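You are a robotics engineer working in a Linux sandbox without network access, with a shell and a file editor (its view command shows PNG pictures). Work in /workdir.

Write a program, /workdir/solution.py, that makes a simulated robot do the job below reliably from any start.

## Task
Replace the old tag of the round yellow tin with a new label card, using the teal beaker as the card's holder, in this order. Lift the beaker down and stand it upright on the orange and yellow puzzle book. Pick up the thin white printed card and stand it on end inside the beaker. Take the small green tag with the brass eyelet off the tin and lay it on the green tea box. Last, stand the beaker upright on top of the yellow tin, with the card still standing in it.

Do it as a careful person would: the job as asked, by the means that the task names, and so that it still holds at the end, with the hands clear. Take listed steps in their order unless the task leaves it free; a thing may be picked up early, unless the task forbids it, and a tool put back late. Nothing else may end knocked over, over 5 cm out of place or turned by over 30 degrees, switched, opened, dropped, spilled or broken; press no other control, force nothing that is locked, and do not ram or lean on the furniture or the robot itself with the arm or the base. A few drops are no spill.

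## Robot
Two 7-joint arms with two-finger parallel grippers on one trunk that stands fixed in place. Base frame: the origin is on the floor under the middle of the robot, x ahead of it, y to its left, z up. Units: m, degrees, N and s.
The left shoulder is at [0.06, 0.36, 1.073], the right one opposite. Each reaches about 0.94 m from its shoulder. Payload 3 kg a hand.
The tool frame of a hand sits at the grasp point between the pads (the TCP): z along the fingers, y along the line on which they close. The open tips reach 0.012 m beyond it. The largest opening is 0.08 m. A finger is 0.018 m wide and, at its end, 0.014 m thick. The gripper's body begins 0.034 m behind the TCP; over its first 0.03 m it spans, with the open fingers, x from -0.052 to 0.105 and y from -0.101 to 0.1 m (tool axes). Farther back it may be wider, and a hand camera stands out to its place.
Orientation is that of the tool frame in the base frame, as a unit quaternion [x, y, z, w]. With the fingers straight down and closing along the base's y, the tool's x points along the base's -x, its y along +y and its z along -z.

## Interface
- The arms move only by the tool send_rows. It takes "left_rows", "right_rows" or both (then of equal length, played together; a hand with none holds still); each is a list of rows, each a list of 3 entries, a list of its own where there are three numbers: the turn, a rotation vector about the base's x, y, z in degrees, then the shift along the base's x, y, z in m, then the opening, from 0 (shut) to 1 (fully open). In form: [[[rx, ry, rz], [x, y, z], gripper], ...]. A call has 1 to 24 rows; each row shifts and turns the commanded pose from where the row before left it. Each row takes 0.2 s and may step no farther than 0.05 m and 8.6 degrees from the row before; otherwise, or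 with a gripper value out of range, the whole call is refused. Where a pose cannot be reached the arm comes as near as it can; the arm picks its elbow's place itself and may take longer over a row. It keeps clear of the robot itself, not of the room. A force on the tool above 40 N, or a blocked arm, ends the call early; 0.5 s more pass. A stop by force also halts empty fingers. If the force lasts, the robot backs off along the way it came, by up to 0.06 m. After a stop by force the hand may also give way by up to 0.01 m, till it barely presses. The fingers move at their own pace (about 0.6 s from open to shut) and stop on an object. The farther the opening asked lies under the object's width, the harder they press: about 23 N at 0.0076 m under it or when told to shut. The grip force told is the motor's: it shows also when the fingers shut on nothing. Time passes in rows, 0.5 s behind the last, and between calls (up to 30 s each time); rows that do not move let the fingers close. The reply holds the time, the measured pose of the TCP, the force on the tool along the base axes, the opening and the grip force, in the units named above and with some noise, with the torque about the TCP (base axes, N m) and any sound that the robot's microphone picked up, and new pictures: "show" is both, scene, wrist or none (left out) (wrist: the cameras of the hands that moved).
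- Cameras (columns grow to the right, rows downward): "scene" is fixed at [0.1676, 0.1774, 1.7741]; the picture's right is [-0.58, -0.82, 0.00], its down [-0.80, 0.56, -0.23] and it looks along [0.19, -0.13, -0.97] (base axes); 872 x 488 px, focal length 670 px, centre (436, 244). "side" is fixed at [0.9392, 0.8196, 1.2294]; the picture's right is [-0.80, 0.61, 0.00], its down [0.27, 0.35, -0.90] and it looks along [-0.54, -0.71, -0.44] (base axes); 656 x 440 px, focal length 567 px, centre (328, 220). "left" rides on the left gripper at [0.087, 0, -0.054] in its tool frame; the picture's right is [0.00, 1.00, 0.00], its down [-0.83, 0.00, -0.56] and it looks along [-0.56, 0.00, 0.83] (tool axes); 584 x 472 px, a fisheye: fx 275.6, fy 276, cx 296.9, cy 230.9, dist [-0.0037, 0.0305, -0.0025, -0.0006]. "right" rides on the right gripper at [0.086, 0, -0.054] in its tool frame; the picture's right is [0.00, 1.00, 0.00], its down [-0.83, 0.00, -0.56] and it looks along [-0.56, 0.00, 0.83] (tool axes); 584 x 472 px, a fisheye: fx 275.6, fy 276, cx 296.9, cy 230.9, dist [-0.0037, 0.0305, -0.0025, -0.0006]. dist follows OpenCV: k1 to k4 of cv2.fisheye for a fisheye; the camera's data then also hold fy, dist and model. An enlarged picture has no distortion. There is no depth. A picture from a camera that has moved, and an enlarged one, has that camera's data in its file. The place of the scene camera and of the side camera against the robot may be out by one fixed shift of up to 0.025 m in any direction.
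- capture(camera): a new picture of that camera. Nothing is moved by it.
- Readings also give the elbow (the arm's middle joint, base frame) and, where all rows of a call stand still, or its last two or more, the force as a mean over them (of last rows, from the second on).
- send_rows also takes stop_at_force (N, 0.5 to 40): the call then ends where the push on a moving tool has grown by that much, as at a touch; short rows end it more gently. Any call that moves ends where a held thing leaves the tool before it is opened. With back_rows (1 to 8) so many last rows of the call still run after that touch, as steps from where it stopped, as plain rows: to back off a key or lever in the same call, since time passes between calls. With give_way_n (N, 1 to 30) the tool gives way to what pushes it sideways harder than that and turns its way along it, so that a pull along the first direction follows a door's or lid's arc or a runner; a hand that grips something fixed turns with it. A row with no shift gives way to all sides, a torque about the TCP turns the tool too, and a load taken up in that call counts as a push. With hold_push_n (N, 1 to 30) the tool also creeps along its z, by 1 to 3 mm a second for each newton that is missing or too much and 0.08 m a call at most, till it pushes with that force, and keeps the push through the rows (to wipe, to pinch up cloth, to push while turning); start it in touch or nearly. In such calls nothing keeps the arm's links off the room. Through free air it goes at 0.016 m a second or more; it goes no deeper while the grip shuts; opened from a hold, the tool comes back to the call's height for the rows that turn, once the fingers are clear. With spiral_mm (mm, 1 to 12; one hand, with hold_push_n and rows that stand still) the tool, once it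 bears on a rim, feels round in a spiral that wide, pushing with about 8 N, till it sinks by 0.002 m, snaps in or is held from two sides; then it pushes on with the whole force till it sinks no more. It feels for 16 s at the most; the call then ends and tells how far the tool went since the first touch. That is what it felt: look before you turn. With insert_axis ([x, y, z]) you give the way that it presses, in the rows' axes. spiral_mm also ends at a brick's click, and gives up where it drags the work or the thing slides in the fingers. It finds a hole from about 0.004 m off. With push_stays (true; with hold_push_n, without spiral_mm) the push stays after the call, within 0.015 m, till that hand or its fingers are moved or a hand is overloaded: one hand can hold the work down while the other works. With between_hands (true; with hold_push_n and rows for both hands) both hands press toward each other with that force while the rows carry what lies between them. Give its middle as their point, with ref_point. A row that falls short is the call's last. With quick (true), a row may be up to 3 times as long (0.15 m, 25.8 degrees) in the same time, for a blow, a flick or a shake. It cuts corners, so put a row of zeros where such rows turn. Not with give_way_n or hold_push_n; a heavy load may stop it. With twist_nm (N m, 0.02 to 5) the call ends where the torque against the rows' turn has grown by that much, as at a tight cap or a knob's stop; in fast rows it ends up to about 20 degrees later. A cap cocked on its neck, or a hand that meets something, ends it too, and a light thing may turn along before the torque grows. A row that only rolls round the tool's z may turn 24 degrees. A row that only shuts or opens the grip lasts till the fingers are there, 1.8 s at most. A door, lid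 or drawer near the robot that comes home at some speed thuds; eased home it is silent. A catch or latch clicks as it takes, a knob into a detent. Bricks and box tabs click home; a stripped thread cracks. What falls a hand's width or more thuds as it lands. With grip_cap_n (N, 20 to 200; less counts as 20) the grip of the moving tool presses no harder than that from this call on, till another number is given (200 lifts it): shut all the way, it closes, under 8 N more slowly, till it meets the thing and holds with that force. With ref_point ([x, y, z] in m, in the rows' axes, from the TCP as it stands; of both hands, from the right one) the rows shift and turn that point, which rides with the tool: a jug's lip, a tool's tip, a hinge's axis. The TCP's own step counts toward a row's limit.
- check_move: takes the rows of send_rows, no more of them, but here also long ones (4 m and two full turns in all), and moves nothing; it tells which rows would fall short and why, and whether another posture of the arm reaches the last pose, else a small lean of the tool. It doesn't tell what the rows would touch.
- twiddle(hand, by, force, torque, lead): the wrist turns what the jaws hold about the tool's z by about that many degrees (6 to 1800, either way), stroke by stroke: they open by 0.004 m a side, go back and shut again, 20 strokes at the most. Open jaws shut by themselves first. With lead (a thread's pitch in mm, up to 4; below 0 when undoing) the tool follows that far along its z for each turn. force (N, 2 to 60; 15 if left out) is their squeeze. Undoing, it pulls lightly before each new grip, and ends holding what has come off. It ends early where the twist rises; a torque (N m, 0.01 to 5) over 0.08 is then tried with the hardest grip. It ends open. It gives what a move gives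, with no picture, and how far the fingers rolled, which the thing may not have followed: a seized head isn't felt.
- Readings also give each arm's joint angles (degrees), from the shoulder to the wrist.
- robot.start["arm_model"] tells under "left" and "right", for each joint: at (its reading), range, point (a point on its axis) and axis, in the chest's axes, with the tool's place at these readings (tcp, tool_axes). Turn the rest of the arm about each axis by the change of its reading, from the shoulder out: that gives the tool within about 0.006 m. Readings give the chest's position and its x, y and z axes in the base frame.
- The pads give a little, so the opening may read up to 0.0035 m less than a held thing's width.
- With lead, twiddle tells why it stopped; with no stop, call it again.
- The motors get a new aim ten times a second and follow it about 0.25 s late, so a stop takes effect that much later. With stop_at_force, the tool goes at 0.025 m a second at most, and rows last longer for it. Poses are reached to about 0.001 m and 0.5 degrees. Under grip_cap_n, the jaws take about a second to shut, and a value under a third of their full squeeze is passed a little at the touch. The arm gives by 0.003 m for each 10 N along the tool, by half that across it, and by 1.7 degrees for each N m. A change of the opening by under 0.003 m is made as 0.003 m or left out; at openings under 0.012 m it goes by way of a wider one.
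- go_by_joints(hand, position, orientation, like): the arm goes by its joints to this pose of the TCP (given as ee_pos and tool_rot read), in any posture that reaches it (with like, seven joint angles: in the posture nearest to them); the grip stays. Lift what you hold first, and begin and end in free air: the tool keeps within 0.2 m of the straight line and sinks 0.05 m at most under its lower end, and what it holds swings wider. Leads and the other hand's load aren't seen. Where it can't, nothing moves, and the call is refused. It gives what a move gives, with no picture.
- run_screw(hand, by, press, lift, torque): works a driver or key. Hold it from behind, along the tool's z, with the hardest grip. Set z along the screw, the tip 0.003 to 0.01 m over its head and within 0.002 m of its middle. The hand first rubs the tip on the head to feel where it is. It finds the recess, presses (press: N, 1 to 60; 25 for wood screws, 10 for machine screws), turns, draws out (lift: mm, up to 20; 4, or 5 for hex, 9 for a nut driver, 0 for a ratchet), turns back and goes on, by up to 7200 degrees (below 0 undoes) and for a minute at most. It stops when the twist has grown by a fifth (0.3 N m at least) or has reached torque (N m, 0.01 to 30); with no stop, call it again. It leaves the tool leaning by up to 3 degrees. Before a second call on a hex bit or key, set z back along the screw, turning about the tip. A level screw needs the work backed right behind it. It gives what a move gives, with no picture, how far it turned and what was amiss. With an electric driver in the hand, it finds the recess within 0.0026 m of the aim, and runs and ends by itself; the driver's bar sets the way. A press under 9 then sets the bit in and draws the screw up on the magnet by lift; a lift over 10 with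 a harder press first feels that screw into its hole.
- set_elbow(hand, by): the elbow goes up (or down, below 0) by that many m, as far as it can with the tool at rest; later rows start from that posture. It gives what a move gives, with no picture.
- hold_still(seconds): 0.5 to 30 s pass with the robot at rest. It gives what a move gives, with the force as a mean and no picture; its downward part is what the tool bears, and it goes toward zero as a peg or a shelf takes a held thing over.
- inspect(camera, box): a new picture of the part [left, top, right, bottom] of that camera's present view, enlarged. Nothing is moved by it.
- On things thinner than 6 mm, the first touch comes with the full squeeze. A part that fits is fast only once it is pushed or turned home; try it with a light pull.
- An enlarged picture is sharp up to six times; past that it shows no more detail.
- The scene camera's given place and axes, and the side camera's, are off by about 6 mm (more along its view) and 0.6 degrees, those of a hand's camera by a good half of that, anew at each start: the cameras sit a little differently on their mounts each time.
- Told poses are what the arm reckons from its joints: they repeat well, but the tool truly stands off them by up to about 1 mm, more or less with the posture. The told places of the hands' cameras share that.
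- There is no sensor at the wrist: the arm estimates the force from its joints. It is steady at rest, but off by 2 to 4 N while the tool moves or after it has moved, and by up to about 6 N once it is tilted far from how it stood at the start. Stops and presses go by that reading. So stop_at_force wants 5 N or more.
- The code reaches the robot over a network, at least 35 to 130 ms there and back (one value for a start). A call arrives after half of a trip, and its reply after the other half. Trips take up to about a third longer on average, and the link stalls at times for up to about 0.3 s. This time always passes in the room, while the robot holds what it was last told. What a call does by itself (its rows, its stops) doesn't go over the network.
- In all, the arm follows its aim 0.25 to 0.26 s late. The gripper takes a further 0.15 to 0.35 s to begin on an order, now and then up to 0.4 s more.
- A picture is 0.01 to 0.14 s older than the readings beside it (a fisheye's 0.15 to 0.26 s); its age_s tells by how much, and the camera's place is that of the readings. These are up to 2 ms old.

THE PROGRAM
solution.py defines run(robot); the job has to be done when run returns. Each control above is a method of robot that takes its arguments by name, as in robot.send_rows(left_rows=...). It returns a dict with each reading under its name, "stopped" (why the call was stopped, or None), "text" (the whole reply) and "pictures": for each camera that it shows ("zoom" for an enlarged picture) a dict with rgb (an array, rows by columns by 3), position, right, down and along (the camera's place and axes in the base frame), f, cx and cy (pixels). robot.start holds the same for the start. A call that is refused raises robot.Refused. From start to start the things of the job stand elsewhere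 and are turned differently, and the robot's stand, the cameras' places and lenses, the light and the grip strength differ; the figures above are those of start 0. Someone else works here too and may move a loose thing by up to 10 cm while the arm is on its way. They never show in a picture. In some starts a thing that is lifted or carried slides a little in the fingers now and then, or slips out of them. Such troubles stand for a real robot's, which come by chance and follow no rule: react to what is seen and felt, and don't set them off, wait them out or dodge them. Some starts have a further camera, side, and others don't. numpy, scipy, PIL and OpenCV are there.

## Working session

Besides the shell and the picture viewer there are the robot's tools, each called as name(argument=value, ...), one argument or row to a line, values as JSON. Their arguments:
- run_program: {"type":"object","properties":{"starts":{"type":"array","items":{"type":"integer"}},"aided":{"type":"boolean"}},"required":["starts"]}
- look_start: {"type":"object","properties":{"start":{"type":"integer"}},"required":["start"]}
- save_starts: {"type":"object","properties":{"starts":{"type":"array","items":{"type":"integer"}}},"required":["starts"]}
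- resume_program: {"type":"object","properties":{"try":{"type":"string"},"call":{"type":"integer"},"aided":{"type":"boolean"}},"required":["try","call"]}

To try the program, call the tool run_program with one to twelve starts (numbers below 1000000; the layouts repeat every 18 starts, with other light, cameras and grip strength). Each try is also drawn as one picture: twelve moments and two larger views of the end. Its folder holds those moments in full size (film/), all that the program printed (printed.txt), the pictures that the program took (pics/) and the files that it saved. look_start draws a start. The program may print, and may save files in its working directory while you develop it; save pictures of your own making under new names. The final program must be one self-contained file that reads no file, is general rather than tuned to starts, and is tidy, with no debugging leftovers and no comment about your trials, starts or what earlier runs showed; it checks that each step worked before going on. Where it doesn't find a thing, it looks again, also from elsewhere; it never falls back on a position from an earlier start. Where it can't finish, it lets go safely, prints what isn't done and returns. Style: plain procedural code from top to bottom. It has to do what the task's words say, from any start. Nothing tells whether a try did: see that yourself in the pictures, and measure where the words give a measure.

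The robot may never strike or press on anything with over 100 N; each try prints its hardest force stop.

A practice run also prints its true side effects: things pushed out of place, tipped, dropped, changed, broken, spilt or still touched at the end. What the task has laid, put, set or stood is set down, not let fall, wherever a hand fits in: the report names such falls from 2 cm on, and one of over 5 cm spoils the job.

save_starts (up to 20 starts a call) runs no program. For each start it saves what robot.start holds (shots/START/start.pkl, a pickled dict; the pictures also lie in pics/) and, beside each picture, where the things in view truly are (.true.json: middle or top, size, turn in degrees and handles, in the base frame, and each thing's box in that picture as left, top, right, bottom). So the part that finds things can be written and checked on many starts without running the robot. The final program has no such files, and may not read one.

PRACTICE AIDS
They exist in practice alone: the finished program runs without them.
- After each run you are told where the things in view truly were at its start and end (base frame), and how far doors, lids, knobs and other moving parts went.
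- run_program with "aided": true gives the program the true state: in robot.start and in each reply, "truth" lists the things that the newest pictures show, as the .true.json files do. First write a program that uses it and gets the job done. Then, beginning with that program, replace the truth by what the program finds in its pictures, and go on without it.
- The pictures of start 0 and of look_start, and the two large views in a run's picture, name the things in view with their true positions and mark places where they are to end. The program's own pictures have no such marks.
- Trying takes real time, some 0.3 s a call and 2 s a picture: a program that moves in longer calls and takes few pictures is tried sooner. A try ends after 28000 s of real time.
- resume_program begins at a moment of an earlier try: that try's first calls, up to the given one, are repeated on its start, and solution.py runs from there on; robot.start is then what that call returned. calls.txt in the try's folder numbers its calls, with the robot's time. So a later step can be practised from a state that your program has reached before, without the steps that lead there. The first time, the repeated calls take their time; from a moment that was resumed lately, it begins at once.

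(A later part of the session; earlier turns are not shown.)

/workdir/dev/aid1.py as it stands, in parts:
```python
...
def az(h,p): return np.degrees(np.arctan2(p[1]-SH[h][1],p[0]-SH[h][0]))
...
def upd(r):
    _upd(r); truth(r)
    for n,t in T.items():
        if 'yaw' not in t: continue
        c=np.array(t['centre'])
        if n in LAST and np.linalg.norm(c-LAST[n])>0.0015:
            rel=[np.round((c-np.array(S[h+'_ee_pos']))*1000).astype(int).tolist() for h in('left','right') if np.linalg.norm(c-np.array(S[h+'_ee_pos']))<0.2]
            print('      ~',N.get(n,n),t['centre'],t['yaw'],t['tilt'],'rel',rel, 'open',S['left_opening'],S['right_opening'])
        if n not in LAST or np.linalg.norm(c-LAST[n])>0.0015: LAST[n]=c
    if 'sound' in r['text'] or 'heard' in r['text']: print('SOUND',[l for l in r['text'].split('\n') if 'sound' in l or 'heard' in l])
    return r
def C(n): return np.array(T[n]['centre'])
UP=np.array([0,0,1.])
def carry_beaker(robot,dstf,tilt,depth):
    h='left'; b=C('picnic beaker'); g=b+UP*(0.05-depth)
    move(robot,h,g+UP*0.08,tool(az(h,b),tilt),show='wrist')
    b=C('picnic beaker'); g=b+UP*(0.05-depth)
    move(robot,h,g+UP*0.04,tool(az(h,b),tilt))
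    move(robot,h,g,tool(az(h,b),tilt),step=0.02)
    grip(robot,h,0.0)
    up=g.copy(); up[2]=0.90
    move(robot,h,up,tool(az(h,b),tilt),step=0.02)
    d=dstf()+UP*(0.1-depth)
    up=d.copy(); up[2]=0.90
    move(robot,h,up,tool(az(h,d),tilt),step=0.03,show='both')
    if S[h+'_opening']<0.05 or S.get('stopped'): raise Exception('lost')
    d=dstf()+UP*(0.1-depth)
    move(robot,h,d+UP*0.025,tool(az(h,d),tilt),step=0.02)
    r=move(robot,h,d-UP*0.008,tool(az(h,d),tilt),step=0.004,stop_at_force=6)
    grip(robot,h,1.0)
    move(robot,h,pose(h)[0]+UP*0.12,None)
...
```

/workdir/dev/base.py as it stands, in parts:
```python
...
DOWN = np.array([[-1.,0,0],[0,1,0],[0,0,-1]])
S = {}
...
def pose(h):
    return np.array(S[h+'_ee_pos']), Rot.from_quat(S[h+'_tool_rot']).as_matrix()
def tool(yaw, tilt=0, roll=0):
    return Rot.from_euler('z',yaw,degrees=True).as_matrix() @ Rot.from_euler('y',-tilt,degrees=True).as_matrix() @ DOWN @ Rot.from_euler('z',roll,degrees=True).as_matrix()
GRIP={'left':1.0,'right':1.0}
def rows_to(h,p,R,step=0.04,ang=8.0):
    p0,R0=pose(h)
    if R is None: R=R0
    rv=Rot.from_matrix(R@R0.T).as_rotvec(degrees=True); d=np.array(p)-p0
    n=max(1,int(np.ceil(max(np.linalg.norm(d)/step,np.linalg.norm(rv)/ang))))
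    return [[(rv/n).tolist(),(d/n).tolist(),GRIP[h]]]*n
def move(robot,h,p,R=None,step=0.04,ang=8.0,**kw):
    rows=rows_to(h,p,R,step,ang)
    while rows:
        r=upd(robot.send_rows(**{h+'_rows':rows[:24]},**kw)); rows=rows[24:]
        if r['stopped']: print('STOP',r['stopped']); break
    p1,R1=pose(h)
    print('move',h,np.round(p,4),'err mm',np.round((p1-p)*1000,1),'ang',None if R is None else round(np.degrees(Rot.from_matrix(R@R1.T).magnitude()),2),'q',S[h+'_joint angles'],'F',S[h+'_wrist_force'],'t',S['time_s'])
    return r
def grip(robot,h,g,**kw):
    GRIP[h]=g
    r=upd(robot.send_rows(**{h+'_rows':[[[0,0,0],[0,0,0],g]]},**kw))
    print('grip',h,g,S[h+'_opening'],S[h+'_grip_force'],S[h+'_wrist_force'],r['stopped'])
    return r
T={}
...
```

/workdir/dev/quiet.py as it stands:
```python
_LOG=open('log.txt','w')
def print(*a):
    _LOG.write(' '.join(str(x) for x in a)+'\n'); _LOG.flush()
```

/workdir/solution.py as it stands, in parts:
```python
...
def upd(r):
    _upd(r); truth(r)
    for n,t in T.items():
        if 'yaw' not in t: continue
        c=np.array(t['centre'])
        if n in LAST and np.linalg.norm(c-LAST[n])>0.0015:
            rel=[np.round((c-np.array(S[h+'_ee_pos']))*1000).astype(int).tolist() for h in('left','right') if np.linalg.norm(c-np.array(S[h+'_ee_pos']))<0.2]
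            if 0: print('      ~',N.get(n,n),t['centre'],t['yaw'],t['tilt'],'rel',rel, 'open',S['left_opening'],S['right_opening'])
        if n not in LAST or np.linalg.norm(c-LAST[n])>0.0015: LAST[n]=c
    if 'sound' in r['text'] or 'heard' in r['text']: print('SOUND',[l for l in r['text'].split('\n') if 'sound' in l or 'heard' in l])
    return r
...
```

run_program(
  starts=[3,11,35,39,43,47,51,55,14],
  aided=true,
)

```text
start 3: the program ran to its end; ended at 105 s after 62 calls; force stops 0; side effects: code card is still touched; picture: runs/006_start3/film.png
truly, at the start (base frame, m): picnic beaker middle [0.48, 0.345, 0.755], turned -90.0 degrees; puzzle book middle [0.373, -0.324, 0.634], turned -82.0 degrees; code card middle [0.53, 0.125, 0.76], turned -90.0 degrees; tarp tab with an open eyelet middle [0.745, 0.151, 0.687], turned -90.0 degrees; tea box middle [0.48, 0.345, 0.667], turned -90.0 degrees; mint tin middle [0.745, 0.151, 0.655], turned -90.0 degrees; candles box middle [0.53, 0.125, 0.695], turned -90.0 degrees; snack packet middle [0.456, -0.155, 0.64], turned -65.0 degrees; fan rotor middle [0.821, -0.319, 0.996], turned to 0.0 degrees (shut 0.0, open 360.0); speaker key middle [0.762, -0.065, 0.716], slid to -0.0 (shut 0.0, open 0.003); card box middle [0.294, 0.043, 0.662], turned -115.0 degrees; cordless fan middle [0.822, -0.313, 0.867], turned -98.0 degrees
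truly, at the end (base frame, m): picnic beaker middle [0.68, 0.445, 0.68], turned -90.0 degrees; puzzle book middle [0.373, -0.324, 0.634], turned -82.0 degrees; code card middle [0.434, -0.075, 0.822], turned -91.0 degrees; tarp tab with an open eyelet middle [0.665, 0.262, 0.637], turned -90.0 degrees; tea box middle [0.48, 0.345, 0.667], turned -90.0 degrees; mint tin middle [0.745, 0.151, 0.655], turned -90.0 degrees; snack packet middle [0.456, -0.155, 0.64], turned -65.0 degrees; card box middle [0.294, 0.043, 0.662], turned -115.0 degrees; candles box middle [0.53, 0.125, 0.695], turned -90.0 degrees; low bamboo table middle [0.58, 0.045, 0.316], turned -90.0 degrees; speaker key middle [0.762, -0.065, 0.716], slid to -0.0 (shut 0.0, open 0.003); leather handbag middle [0.612, -0.342, 0.717], turned -140.0 degrees; portable speaker middle [0.762, -0.065, 0.672], turned -98.0 degrees; fan speed key middle [0.764, -0.26, 0.667], slid to -0.0 (shut 0.0, open 0.003)
truly, parts that move: fan rotor turns from 0 (shut) to 360 (open) degrees: 0 at the start, 0 to 0 on the way, 0 at the end; speaker key slides from 0 (shut) to 3 (open) mm: -0 at the start, -0 to -0 on the way, -0 at the end; fan speed key slides from 0 (shut) to 3 (open) mm: -0 at the start, -0 to -0 on the way, -0 at the end

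start 11: the program ran to its end; ended at 78 s after 46 calls; force stops 0; side effects: beaker tipped; code card is still touched; picture: runs/006_start11/film.png
truly, at the start (base frame, m): picnic beaker middle [0.48, 0.345, 0.755], turned -90.0 degrees; puzzle book middle [0.373, -0.324, 0.634], turned -82.0 degrees; code card middle [0.53, 0.125, 0.76], turned -90.0 degrees; tarp tab with an open eyelet middle [0.745, 0.151, 0.687], turned -90.0 degrees; tea box middle [0.48, 0.345, 0.667], turned -90.0 degrees; mint tin middle [0.745, 0.151, 0.655], turned -90.0 degrees; candles box middle [0.53, 0.125, 0.695], turned -90.0 degrees
truly, at the end (base frame, m): picnic beaker middle [0.767, 0.461, 0.662], turned -79.0 degrees; puzzle book middle [0.373, -0.324, 0.634], turned -82.0 degrees; code card middle [0.433, -0.075, 0.824], turned -148.0 degrees; tarp tab with an open eyelet middle [0.664, 0.234, 0.637], turned -91.0 degrees; tea box middle [0.48, 0.345, 0.667], turned -90.0 degrees; mint tin middle [0.745, 0.151, 0.655], turned -90.0 degrees; snack packet middle [0.456, -0.155, 0.64], turned -65.0 degrees; card box middle [0.294, 0.043, 0.662], turned -115.0 degrees; candles box middle [0.53, 0.125, 0.695], turned -90.0 degrees; low bamboo table middle [0.58, 0.045, 0.316], turned -90.0 degrees; speaker key middle [0.762, -0.065, 0.716], slid to -0.0 (shut 0.0, open 0.003); leather handbag middle [0.612, -0.342, 0.717], turned -140.0 degrees; portable speaker middle [0.762, -0.065, 0.672], turned -98.0 degrees; fan speed key middle [0.764, -0.26, 0.667], slid to -0.0 (shut 0.0, open 0.003)
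truly, parts that move: speaker key slides from 0 (shut) to 3 (open) mm: -0 at the start, -0 to -0 on the way, -0 at the end; fan speed key slides from 0 (shut) to 3 (open) mm: -0 at the start, -0 to -0 on the way, -0 at the end; fan rotor turns from 0 (shut) to 360 (open) degrees: 0 at the start, 0 to 0 on the way, 0 at the end

start 35: the program ran to its end; ended at 120 s after 74 calls; force stops 0; side effects: code card is still touched; picture: runs/006_start35/film.png
truly, at the start (base frame, m): picnic beaker middle [0.48, 0.345, 0.755], turned -90.0 degrees; puzzle book middle [0.373, -0.324, 0.634], turned -82.0 degrees; code card middle [0.53, 0.125, 0.76], turned -90.0 degrees; tarp tab with an open eyelet middle [0.745, 0.151, 0.687], turned -90.0 degrees; tea box middle [0.48, 0.345, 0.667], turned -90.0 degrees; mint tin middle [0.745, 0.151, 0.655], turned -90.0 degrees; candles box middle [0.53, 0.125, 0.695], turned -90.0 degrees; snack packet middle [0.456, -0.155, 0.64], turned -65.0 degrees; speaker key middle [0.762, -0.066, 0.716], slid to -0.0 (shut 0.0, open 0.003); card box middle [0.294, 0.043, 0.662], turned -115.0 degrees; fan rotor middle [0.821, -0.319, 0.996], turned to 0.0 degrees (shut 0.0, open 360.0); cordless fan middle [0.822, -0.314, 0.867], turned -98.0 degrees
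truly, at the end (base frame, m): picnic beaker middle [0.68, 0.444, 0.68], turned -90.0 degrees; puzzle book middle [0.373, -0.324, 0.634], turned -82.0 degrees; code card middle [0.432, -0.075, 0.822], turned -42.0 degrees; tarp tab with an open eyelet middle [0.665, 0.231, 0.637], turned -90.0 degrees; tea box middle [0.48, 0.345, 0.667], turned -90.0 degrees; mint tin middle [0.745, 0.151, 0.655], turned -90.0 degrees; snack packet middle [0.456, -0.155, 0.64], turned -65.0 degrees; card box middle [0.294, 0.043, 0.662], turned -115.0 degrees; candles box middle [0.53, 0.125, 0.695], turned -90.0 degrees; low bamboo table middle [0.58, 0.045, 0.316], turned -90.0 degrees; speaker key middle [0.762, -0.066, 0.716], slid to -0.0 (shut 0.0, open 0.003); leather handbag middle [0.612, -0.343, 0.717], turned -140.0 degrees; portable speaker middle [0.762, -0.066, 0.672], turned -98.0 degrees; fan speed key middle [0.763, -0.26, 0.667], slid to -0.0 (shut 0.0, open 0.003)
truly, parts that move: speaker key slides from 0 (shut) to 3 (open) mm: -0 at the start, -0 to -0 on the way, -0 at the end; fan rotor turns from 0 (shut) to 360 (open) degrees: 0 at the start, 0 to 0 on the way, 0 at the end; fan speed key slides from 0 (shut) to 3 (open) mm: -0 at the start, -0 to -0 on the way, -0 at the end

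start 39: the program ran to its end; ended at 129 s after 74 calls; force stops 0; side effects: code card is still touched; picture: runs/006_start39/film.png
truly, at the start (base frame, m): picnic beaker middle [0.48, 0.345, 0.755], turned -90.0 degrees; puzzle book middle [0.373, -0.324, 0.634], turned -82.0 degrees; code card middle [0.53, 0.125, 0.76], turned -90.0 degrees; tarp tab with an open eyelet middle [0.745, 0.151, 0.687], turned -90.0 degrees; tea box middle [0.48, 0.345, 0.667], turned -90.0 degrees; mint tin middle [0.745, 0.151, 0.655], turned -90.0 degrees; speaker key middle [0.762, -0.065, 0.716], slid to -0.0 (shut 0.0, open 0.003); fan rotor middle [0.821, -0.319, 0.996], turned to 0.0 degrees (shut 0.0, open 360.0); cordless fan middle [0.822, -0.313, 0.867], turned -98.0 degrees; portable speaker middle [0.762, -0.065, 0.672], turned -98.0 degrees; candles box middle [0.53, 0.125, 0.695], turned -90.0 degrees; fan speed key middle [0.764, -0.26, 0.667], slid to -0.0 (shut 0.0, open 0.003)
truly, at the end (base frame, m): picnic beaker middle [0.68, 0.445, 0.68], turned -90.0 degrees; puzzle book middle [0.373, -0.324, 0.634], turned -82.0 degrees; code card middle [0.431, -0.074, 0.823], turned -153.0 degrees; tarp tab with an open eyelet middle [0.665, 0.232, 0.637], turned -90.0 degrees; tea box middle [0.48, 0.345, 0.667], turned -90.0 degrees; mint tin middle [0.745, 0.151, 0.655], turned -90.0 degrees; snack packet middle [0.456, -0.155, 0.64], turned -65.0 degrees; card box middle [0.294, 0.043, 0.662], turned -115.0 degrees; candles box middle [0.53, 0.125, 0.695], turned -90.0 degrees; low bamboo table middle [0.58, 0.045, 0.316], turned -90.0 degrees; speaker key middle [0.762, -0.065, 0.716], slid to -0.0 (shut 0.0, open 0.003);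 leather handbag middle [0.612, -0.342, 0.717], turned -140.0 degrees; portable speaker middle [0.762, -0.065, 0.672], turned -98.0 degrees; fan speed key middle [0.764, -0.26, 0.667], slid to -0.0 (shut 0.0, open 0.003)
truly, parts that move: speaker key slides from 0 (shut) to 3 (open) mm: -0 at the start, -0 to -0 on the way, -0 at the end; fan rotor turns from 0 (shut) to 360 (open) degrees: 0 at the start, 0 to 0 on the way, 0 at the end; fan speed key slides from 0 (shut) to 3 (open) mm: -0 at the start, -0 to -0 on the way, -0 at the end

start 43: the program ran to its end; ended at 123 s after 73 calls; force stops 0; side effects: code card is still touched; picture: runs/006_start43/film.png
truly, at the start (base frame, m): picnic beaker middle [0.48, 0.295, 0.755], turned -90.0 degrees; puzzle book middle [0.373, -0.374, 0.634], turned -82.0 degrees; code card middle [0.53, 0.075, 0.76], turned -90.0 degrees; tarp tab with an open eyelet middle [0.745, 0.101, 0.687], turned -90.0 degrees; tea box middle [0.48, 0.295, 0.667], turned -90.0 degrees; mint tin middle [0.745, 0.101, 0.655], turned -90.0 degrees; candles box middle [0.53, 0.075, 0.695], turned -90.0 degrees; card box middle [0.294, -0.007, 0.662], turned -115.0 degrees; snack packet middle [0.456, -0.205, 0.64], turned -65.0 degrees; speaker key middle [0.762, -0.115, 0.716], slid to -0.0 (shut 0.0, open 0.003)
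truly, at the end (base frame, m): picnic beaker middle [0.68, 0.395, 0.68], turned -90.0 degrees; puzzle book middle [0.373, -0.374, 0.634], turned -82.0 degrees; code card middle [0.43, -0.124, 0.817], turned -155.0 degrees; tarp tab with an open eyelet middle [0.667, 0.2, 0.637], turned -91.0 degrees; tea box middle [0.48, 0.295, 0.667], turned -90.0 degrees; mint tin middle [0.745, 0.101, 0.655], turned -90.0 degrees; snack packet middle [0.456, -0.205, 0.64], turned -65.0 degrees; card box middle [0.294, -0.007, 0.662], turned -115.0 degrees; candles box middle [0.53, 0.075, 0.695], turned -90.0 degrees; low bamboo table middle [0.58, -0.005, 0.316], turned -90.0 degrees; speaker key middle [0.762, -0.115, 0.716], slid to -0.0 (shut 0.0, open 0.003); leather handbag middle [0.612, -0.392, 0.717], turned -140.0 degrees; portable speaker middle [0.762, -0.115, 0.672], turned -98.0 degrees; fan speed key middle [0.764, -0.31, 0.667], slid to -0.0 (shut 0.0, open 0.003)
truly, parts that move: speaker key slides from 0 (shut) to 3 (open) mm: -0 at the start, -0 to -0 on the way, -0 at the end; fan speed key slides from 0 (shut) to 3 (open) mm: -0 at the start, -0 to -0 on the way, -0 at the end; fan rotor turns from 0 (shut) to 360 (open) degrees: 0 at the start, 0 to 0 on the way, 0 at the end

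start 47: the program ran to its end; ended at 102 s after 60 calls; force stops 0; side effects: beaker tipped; code card is still touched; picture: runs/006_start47/film.png
truly, at the start (base frame, m): picnic beaker middle [0.48, 0.345, 0.755], turned -90.0 degrees; puzzle book middle [0.373, -0.324, 0.634], turned -82.0 degrees; code card middle [0.53, 0.125, 0.76], turned -90.0 degrees; tarp tab with an open eyelet middle [0.745, 0.151, 0.687], turned -90.0 degrees; tea box middle [0.48, 0.345, 0.667], turned -90.0 degrees; mint tin middle [0.745, 0.151, 0.655], turned -90.0 degrees; fan rotor middle [0.821, -0.319, 0.996], turned to 0.0 degrees (shut 0.0, open 360.0); cordless fan middle [0.822, -0.313, 0.867], turned -98.0 degrees; speaker key middle [0.762, -0.065, 0.716], slid to -0.0 (shut 0.0, open 0.003); portable speaker middle [0.762, -0.065, 0.672], turned -98.0 degrees; candles box middle [0.53, 0.125, 0.695], turned -90.0 degrees; fan speed key middle [0.764, -0.26, 0.667], slid to -0.0 (shut 0.0, open 0.003); leather handbag middle [0.612, -0.342, 0.717], turned -140.0 degrees
truly, at the end (base frame, m): picnic beaker middle [0.769, 0.372, 0.662], turned -94.0 degrees; puzzle book middle [0.373, -0.324, 0.634], turned -82.0 degrees; code card middle [0.434, -0.076, 0.824], turned 167.0 degrees; tarp tab with an open eyelet middle [0.667, 0.23, 0.637], turned -90.0 degrees; tea box middle [0.48, 0.345, 0.667], turned -90.0 degrees; mint tin middle [0.745, 0.151, 0.655], turned -90.0 degrees; snack packet middle [0.456, -0.155, 0.64], turned -65.0 degrees; card box middle [0.294, 0.043, 0.662], turned -115.0 degrees; candles box middle [0.53, 0.125, 0.695], turned -90.0 degrees; low bamboo table middle [0.58, 0.045, 0.316], turned -90.0 degrees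; speaker key middle [0.762, -0.065, 0.716], slid to -0.0 (shut 0.0, open 0.003); leather handbag middle [0.612, -0.342, 0.717], turned -140.0 degrees; portable speaker middle [0.762, -0.065, 0.672], turned -98.0 degrees; fan speed key middle [0.764, -0.26, 0.667], slid to -0.0 (shut 0.0, open 0.003)
truly, parts that move: fan rotor turns from 0 (shut) to 360 (open) degrees: 0 at the start, 0 to 0 on the way, 0 at the end; speaker key slides from 0 (shut) to 3 (open) mm: -0 at the start, -0 to -0 on the way, -0 at the end; fan speed key slides from 0 (shut) to 3 (open) mm: -0 at the start, -0 to -0 on the way, -0 at the end

start 51: the program ran to its end; ended at 126 s after 74 calls; force stops 0; side effects: code card is still touched; picture: runs/006_start51/film.png
truly, at the start (base frame, m): picnic beaker middle [0.48, 0.345, 0.755], turned -90.0 degrees; puzzle book middle [0.373, -0.324, 0.634], turned -82.0 degrees; code card middle [0.53, 0.125, 0.76], turned -90.0 degrees; tarp tab with an open eyelet middle [0.745, 0.151, 0.687], turned -90.0 degrees; tea box middle [0.48, 0.345, 0.667], turned -90.0 degrees; mint tin middle [0.745, 0.151, 0.655], turned -90.0 degrees; fan rotor middle [0.821, -0.319, 0.996], turned to 0.0 degrees (shut 0.0, open 360.0); speaker key middle [0.762, -0.065, 0.716], slid to -0.0 (shut 0.0, open 0.003); cordless fan middle [0.822, -0.313, 0.867], turned -98.0 degrees; candles box middle [0.53, 0.125, 0.695], turned -90.0 degrees; portable speaker middle [0.762, -0.065, 0.672], turned -98.0 degrees; snack packet middle [0.456, -0.155, 0.64], turned -65.0 degrees
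truly, at the end (base frame, m): picnic beaker middle [0.68, 0.445, 0.68], turned -90.0 degrees; puzzle book middle [0.373, -0.324, 0.634], turned -82.0 degrees; code card middle [0.432, -0.074, 0.82], turned 3.0 degrees; tarp tab with an open eyelet middle [0.664, 0.232, 0.637], turned -90.0 degrees; tea box middle [0.48, 0.345, 0.667], turned -90.0 degrees; mint tin middle [0.745, 0.151, 0.655], turned -90.0 degrees; snack packet middle [0.456, -0.155, 0.64], turned -65.0 degrees; card box middle [0.294, 0.043, 0.662], turned -115.0 degrees; candles box middle [0.53, 0.125, 0.695], turned -90.0 degrees; low bamboo table middle [0.58, 0.045, 0.316], turned -90.0 degrees; speaker key middle [0.762, -0.065, 0.716], slid to -0.0 (shut 0.0, open 0.003); leather handbag middle [0.612, -0.342, 0.717], turned -140.0 degrees; portable speaker middle [0.762, -0.065, 0.672], turned -98.0 degrees; fan speed key middle [0.764, -0.26, 0.667], slid to -0.0 (shut 0.0, open 0.003)
truly, parts that move: fan rotor turns from 0 (shut) to 360 (open) degrees: 0 at the start, 0 to 0 on the way, 0 at the end; speaker key slides from 0 (shut) to 3 (open) mm: -0 at the start, -0 to -0 on the way, -0 at the end; fan speed key slides from 0 (shut) to 3 (open) mm: -0 at the start, -0 to -0 on the way, -0 at the end

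start 55: the program ran to its end; ended at 118 s after 74 calls; force stops 0; side effects: code card is still touched; picture: runs/006_start55/film.png
truly, at the start (base frame, m): picnic beaker middle [0.48, 0.345, 0.755], turned -90.0 degrees; puzzle book middle [0.373, -0.324, 0.634], turned -82.0 degrees; code card middle [0.53, 0.125, 0.76], turned -90.0 degrees; tarp tab with an open eyelet middle [0.745, 0.151, 0.687], turned -90.0 degrees; tea box middle [0.48, 0.345, 0.667], turned -90.0 degrees; mint tin middle [0.745, 0.151, 0.655], turned -90.0 degrees; speaker key middle [0.762, -0.065, 0.716], slid to -0.0 (shut 0.0, open 0.003); fan rotor middle [0.821, -0.319, 0.996], turned to 0.0 degrees (shut 0.0, open 360.0); cordless fan middle [0.822, -0.313, 0.867], turned -98.0 degrees; candles box middle [0.53, 0.125, 0.695], turned -90.0 degrees; portable speaker middle [0.762, -0.065, 0.672], turned -98.0 degrees; snack packet middle [0.456, -0.155, 0.64], turned -65.0 degrees
truly, at the end (base frame, m): picnic beaker middle [0.681, 0.445, 0.68], turned -90.0 degrees; puzzle book middle [0.373, -0.324, 0.634], turned -82.0 degrees; code card middle [0.431, -0.075, 0.822], turned -173.0 degrees; tarp tab with an open eyelet middle [0.664, 0.23, 0.637], turned -90.0 degrees; tea box middle [0.48, 0.345, 0.667], turned -90.0 degrees; mint tin middle [0.745, 0.151, 0.655], turned -90.0 degrees; snack packet middle [0.456, -0.155, 0.64], turned -65.0 degrees; card box middle [0.294, 0.043, 0.662], turned -115.0 degrees; candles box middle [0.53, 0.125, 0.695], turned -90.0 degrees; low bamboo table middle [0.58, 0.045, 0.316], turned -90.0 degrees; speaker key middle [0.762, -0.065, 0.716], slid to -0.0 (shut 0.0, open 0.003); leather handbag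 middle [0.612, -0.342, 0.717], turned -140.0 degrees; portable speaker middle [0.762, -0.065, 0.672], turned -98.0 degrees; fan speed key middle [0.764, -0.26, 0.667], slid to -0.0 (shut 0.0, open 0.003)
truly, parts that move: speaker key slides from 0 (shut) to 3 (open) mm: -0 at the start, -0 to -0 on the way, -0 at the end; fan rotor turns from 0 (shut) to 360 (open) degrees: 0 at the start, 0 to 0 on the way, 0 at the end; fan speed key slides from 0 (shut) to 3 (open) mm: -0 at the start, -0 to -0 on the way, -0 at the end

start 14: the program ran to its end; ended at 119 s after 69 calls; force stops 0; side effects: none; picture: runs/006_start14/film.png
truly, at the start (base frame, m): picnic beaker middle [0.48, 0.345, 0.755], turned -90.0 degrees; puzzle book middle [0.373, -0.324, 0.634], turned -82.0 degrees; code card middle [0.53, 0.125, 0.76], turned -90.0 degrees; tarp tab with an open eyelet middle [0.745, 0.151, 0.687], turned -90.0 degrees; tea box middle [0.48, 0.345, 0.667], turned -90.0 degrees; mint tin middle [0.745, 0.151, 0.655], turned -90.0 degrees; speaker key middle [0.762, -0.066, 0.716], slid to -0.0 (shut 0.0, open 0.003); candles box middle [0.53, 0.125, 0.695], turned -90.0 degrees; fan rotor middle [0.821, -0.319, 0.996], turned to 0.0 degrees (shut 0.0, open 360.0); cordless fan middle [0.822, -0.314, 0.867], turned -98.0 degrees; portable speaker middle [0.762, -0.066, 0.672], turned -98.0 degrees; snack packet middle [0.456, -0.155, 0.64], turned -65.0 degrees
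truly, at the end (base frame, m): picnic beaker middle [0.68, 0.445, 0.68], turned -90.0 degrees; puzzle book middle [0.373, -0.324, 0.634], turned -82.0 degrees; code card middle [0.433, 0.084, 0.63], turned 90.0 degrees; tarp tab with an open eyelet middle [0.665, 0.231, 0.637], turned -91.0 degrees; tea box middle [0.48, 0.345, 0.667], turned -90.0 degrees; mint tin middle [0.745, 0.151, 0.655], turned -90.0 degrees; candles box middle [0.53, 0.125, 0.695], turned -90.0 degrees; card box middle [0.294, 0.043, 0.662], turned -115.0 degrees; snack packet middle [0.456, -0.155, 0.64], turned -65.0 degrees; low bamboo table middle [0.58, 0.045, 0.316], turned -90.0 degrees; speaker key middle [0.762, -0.066, 0.716], slid to -0.0 (shut 0.0, open 0.003); portable speaker middle [0.762, -0.066, 0.672], turned -98.0 degrees
truly, parts that move: speaker key slides from 0 (shut) to 3 (open) mm: -0 at the start, -0 to -0 on the way, -0 at the end; fan rotor turns from 0 (shut) to 360 (open) degrees: 0 at the start, 0 to 0 on the way, 0 at the end; fan speed key slides from 0 (shut) to 3 (open) mm: -0 at the start, -0 to -0 on the way, -0 at the end
```

```bash
cd /workdir/runs; for s in 3 11 35 39 43 47 51 55 14; do echo == $s; grep -E "^    |SOUND|after" 006_start$s/log.txt | cut -c1-130; done
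```

```text
== 3
    beaker t 1.5 [  0.   0. -33.] tilt 0 [0.68  0.465 0.817] open 0.0687 40.8 None
    tag t 1.8 [  0.  -1. -11.] tilt 0 [0.666 0.35  0.736] open 0.0129 40.8 None
SOUND ['heard: thud']
    tag t 5.0 [  -1.  -47. -110.] tilt 0 [0.665 0.262 0.637] open 0.0 28.3 stopped in row 3 (left hand): the held thing left the t
card after pull [ 0.001  -0.016  -0.0004] -90.0
    card t 1.5 [  2.   0. -28.] tilt 90 [0.432 0.045 0.822] open 0.0007 41.3 None
== 11
SOUND ['heard: thud']
    beaker t 1.7 [  87.   -3. -188.] tilt 87 [0.767 0.461 0.662] open 0.0 27.5 stopped in row 4 (left hand): the held thing left t
    tag t 1.4 [ -1.  -0. -10.] tilt 1 [0.665 0.35  0.738] open 0.013 35.8 None
SOUND ['heard: thud']
    tag t 3.0 [  -2.    3. -111.] tilt 0 [0.664 0.234 0.637] open 0.0 28.1 stopped in row 4 (left hand): the held thing left the t
card after pull [ 0.001  -0.017  -0.0004] -90.0
    card t 1.4 [  1.  -0. -28.] tilt 90 [0.431 0.046 0.823] open 0.0008 35.8 None
== 35
    beaker t 1.4 [ -0.  -0. -33.] tilt 0 [0.68  0.465 0.817] open 0.0688 43.1 None
    tag t 1.3 [ -0.  -1. -10.] tilt 1 [0.665 0.35  0.737] open 0.0128 43.1 None
card after pull [ 0.     -0.016  -0.0004] -90.0
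    card t 1.3 [ -1.  -1. -29.] tilt 90 [0.43  0.045 0.821] open 0.0007 43.0 None
    card t 19.3 [  2.  -0. -28.] tilt 90 [0.432 0.045 0.822] open 0.0007 42.5 None
== 39
    beaker t 1.4 [  0.   1. -33.] tilt 0 [0.681 0.466 0.817] open 0.0688 39.4 None
    tag t 1.5 [ -1.   0. -11.] tilt 0 [0.664 0.351 0.737] open 0.0128 38.7 None
card after pull [ 0.     -0.017  -0.0004] -90.0
    card t 1.4 [ -1.   0. -28.] tilt 90 [0.429 0.045 0.822] open 0.0006 38.7 None
== 43
    beaker t 1.5 [  1.   0. -31.] tilt 0 [0.681 0.415 0.819] open 0.0678 28.4 None
    tag t 1.7 [  0.   0. -10.] tilt 0 [0.666 0.3   0.738] open 0.0131 28.0 None
SOUND ['heard: thud']
    tag t 22.4 [   2.   19. -111.] tilt 0 [0.667 0.2   0.637] open 0.0 22.4 stopped in row 5 (left hand): the held thing left the 
card after pull [ 0.     -0.017  -0.0004] -90.0
    card t 1.6 [ -1.  -0. -27.] tilt 90 [ 0.429 -0.004  0.823] open 0.0006 27.8 None
    card t 16.4 [  1.   1. -33.] tilt 90 [ 0.43  -0.123  0.817] open 0.0006 27.4 None
== 47
    beaker t 1.3 [ -1.  -0. -33.] tilt 0 [0.679 0.465 0.816] open 0.0688 44.7 None
SOUND ['heard: thud']
    beaker t 2.6 [  89.   25. -188.] tilt 87 [0.769 0.371 0.662] open 0.0589 0.0 stopped in row 4 (left hand): the held thing left
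    tag t 1.5 [  1.  -1. -11.] tilt 0 [0.666 0.35  0.737] open 0.0128 45.3 None
card after pull [ 0.002  -0.017  -0.0004] -90.0
    card t 1.4 [  2.   0. -27.] tilt 90 [0.431 0.045 0.823] open 0.0006 44.5 None
== 51
    beaker t 1.5 [ -0.  -1. -31.] tilt 0 [0.68  0.464 0.819] open 0.0686 35.8 None
    tag t 1.3 [ -1.   0. -11.] tilt 0 [0.665 0.351 0.737] open 0.013 36.3 None
card after pull [ 0.     -0.015  -0.0004] -90.0
    card t 2.1 [  0.   0. -30.] tilt 90 [0.431 0.045 0.82 ] open 0.0008 36.0 None
== 55
    beaker t 1.4 [  1.   0. -33.] tilt 0 [0.681 0.465 0.817] open 0.0688 44.2 None
    tag t 1.4 [ -0.   0. -11.] tilt 0 [0.665 0.35  0.738] open 0.0128 44.1 None
card after pull [ 0.     -0.017  -0.0004] -90.0
    card t 1.4 [ -0.  -0. -27.] tilt 90 [0.429 0.045 0.822] open 0.0006 42.1 None
== 14
    beaker t 1.7 [ -1.   0. -34.] tilt 0 [0.68  0.465 0.817] open 0.0686 37.2 None
    tag t 1.7 [  0.   0. -12.] tilt 0 [0.665 0.351 0.736] open 0.0129 37.2 None
    tag t 9.9 [ -0.  -1. -16.] tilt 0 [0.665 0.35  0.732] open 0.0125 36.9 None
card after pull [ 0.001  -0.017  -0.0004] -90.0
    card t 1.4 [  0.   0. -45.] tilt 90 [0.431 0.045 0.804] open 0.0004 37.0 None
SOUND ['heard: thud']
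    card t 12.5 [   3.   38. -218.] tilt 179 [0.433 0.084 0.631] open 0.0 28.9 stopped in row 4 (right hand): the held thing left 
```

```bash
cd /workdir; python3 - <<'E'
s=open('dev/aid1.py').read()
s=s[:s.index('def carry_beaker')].replace("            print('      ~'","            if 0: print('      ~'")
s+='''
DATA=[]
def keep(r,label):
    for c,p in r['pictures'].items():
        if c in('left','right'):
            DATA.append(dict(label=label,hand=c,pic=p,pos=r[c+'_ee_pos'],quat=r[c+'_tool_rot'],opening=r[c+'_opening'],truth={k:dict(v) for k,v in T.items()}))
Z=lambda h:[[[0,0,0],[0,0,0],GRIP[h]]]
def both(robot,pl,Rl,pr,Rr,label):
    a=rows_to('left',pl,Rl); b=rows_to('right',pr,Rr); n=max(len(a),len(b))+1
    a=a+Z('left')*(n-len(a)); b=b+Z('right')*(n-len(b))
    r=upd(robot.send_rows(left_rows=a,right_rows=b,show='wrist' if label else 'none')); print(label,r['stopped'],S['left_ee_pos'],S['right_ee_pos']); keep(r,label)
def look(robot,h,p,R,label):
    move(robot,h,p,R); r=upd(robot.send_rows(**{h+'_rows':Z(h)},show='wrist')); keep(r,label)
def carry_beaker(robot,dstf,tilt,depth,lab):
    h='left'; b=C('picnic beaker'); g=b+UP*(0.05-depth); R=tool(az(h,b),tilt)
    look(robot,h,g+UP*0.15,R,lab+'hover')
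    look(robot,h,g+UP*0.05,R,lab+'near')
    move(robot,h,g,R,step=0.02)
    grip(robot,h,0.0)
    up=g.copy(); up[2]=0.87
    move(robot,h,up,R)
    d=dstf()+UP*(0.1-depth)
    up=d.copy(); up[2]=0.87; R=tool(az(h,d),tilt)
    look(robot,h,up,R,lab+'held')
    if S[h+'_opening']<0.05: raise Exception('lost')
    move(robot,h,d+UP*0.025,R)
    r=move(robot,h,d-UP*0.008,R,step=0.004,stop_at_force=8)
    grip(robot,h,1.0)
    look(robot,h,pose(h)[0]+UP*0.15,None,lab+'after')
def run(robot):
    try: job(robot)
    finally: pickle.dump(DATA,open('data.pkl','wb'))
def job(robot):
    upd(robot.start); keep(robot.start,'start')
    both(robot,[0.35,0.5,1.2],DOWN,[0.35,-0.05,1.2],DOWN,'A')
    both(robot,[0.65,0.45,1.2],tool(0,-15),[0.65,-0.05,1.2],tool(0,-15),'B')
    both(robot,[0.65,0.1,1.2],tool(0,-15),[0.6,-0.45,1.2],tool(0,-15),'C')
    both(robot,[0.35,0.15,1.2],DOWN,[0.3,-0.45,1.2],DOWN,'D')
    move(robot,'right',[0.25,-0.65,1.15],DOWN)
    carry_beaker(robot,lambda:C('puzzle book')+[0,0.0,0.004],20,0.017,'b1')
    move(robot,'left',[0.4,0.5,1.1],DOWN)
    h='right'; c=C('code card'); c[2]=0.7604
    H=Rot.from_euler('x',90,degrees=True).as_matrix()@DOWN
    move(robot,h,[0.45,-0.2,1.05],DOWN)
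    look(robot,h,c+[0.03,0,0.15],DOWN,'cardtop')
    GRIP[h]=0.25
    g=c+[0,-0.0425-0.004,0]
    move(robot,h,g+[0,-0.03,0.17],H)
    look(robot,h,g+[0,-0.03,0.09],H,'cardhigh')
    look(robot,h,g+[0,-0.03,0.035],H,'cardlow')
    move(robot,h,g+[0,-0.03,0],H)
    move(robot,h,g,H,step=0.01)
    grip(robot,h,0.0)
    move(robot,h,g+[0,0,0.003],H); move(robot,h,g+[0,-0.018,0.003],H); move(robot,h,g+[0,-0.018,0.0005],H)
    grip(robot,h,0.25)
    move(robot,h,g,H,step=0.01); grip(robot,h,0.0)
    move(robot,h,g+[0,0,0.12],H)
    b=C('picnic beaker'); rim=b+UP*0.05
    a=az('left',b); u=np.array([np.cos(np.radians(a)),np.sin(np.radians(a)),0]); R=tool(a+90,0)
    look(robot,h,rim+UP*0.1,R,'cardheld')
    look(robot,'left',rim-u*0.27+UP*0.17,tool(a,25),'helper')
    b=C('picnic beaker')
    move(robot,h,rim+UP*(0.07-0.074),R,step=0.02)
    grip(robot,h,0.1)
    look(robot,h,pose(h)[0]+UP*0.15,None,'cardafter')
    look(robot,'left',pose('left')[0],None,'helperafter')
    move(robot,'right',[0.25,-0.65,1.15],DOWN)
    h='left'; t=C('tarp tab with an open eyelet'); g=t.copy(); g[2]=0.6975; R=tool(az(h,g),6)
    GRIP[h]=0.5
    look(robot,h,g+UP*0.15,R,'taghover')
    look(robot,h,g+UP*0.04,R,'tagnear')
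    move(robot,h,g,R,step=0.02)
    grip(robot,h,0.0)
    move(robot,h,g+UP*0.11,R)
    d=C('tea box'); d[2]=g[2]+0.025
    look(robot,h,d+UP*0.085,R,'tagheld')
    move(robot,h,d+UP*0.015,R)
    move(robot,h,d-UP*0.008,R,step=0.004,stop_at_force=8)
    grip(robot,h,0.5)
    GRIP[h]=1
    look(robot,h,d+UP*0.15,R,'tagafter')
    b=C('picnic beaker')
    move(robot,h,b+UP*0.2,tool(az(h,b),20))
    carry_beaker(robot,lambda:C('mint tin')+[0,0,0.025],20,0.013,'b2')
'''
open('dev/aid4.py','w').write(s)
E
cat dev/quiet.py dev/base.py dev/aid4.py > solution.py
```

```text
(no output)
```

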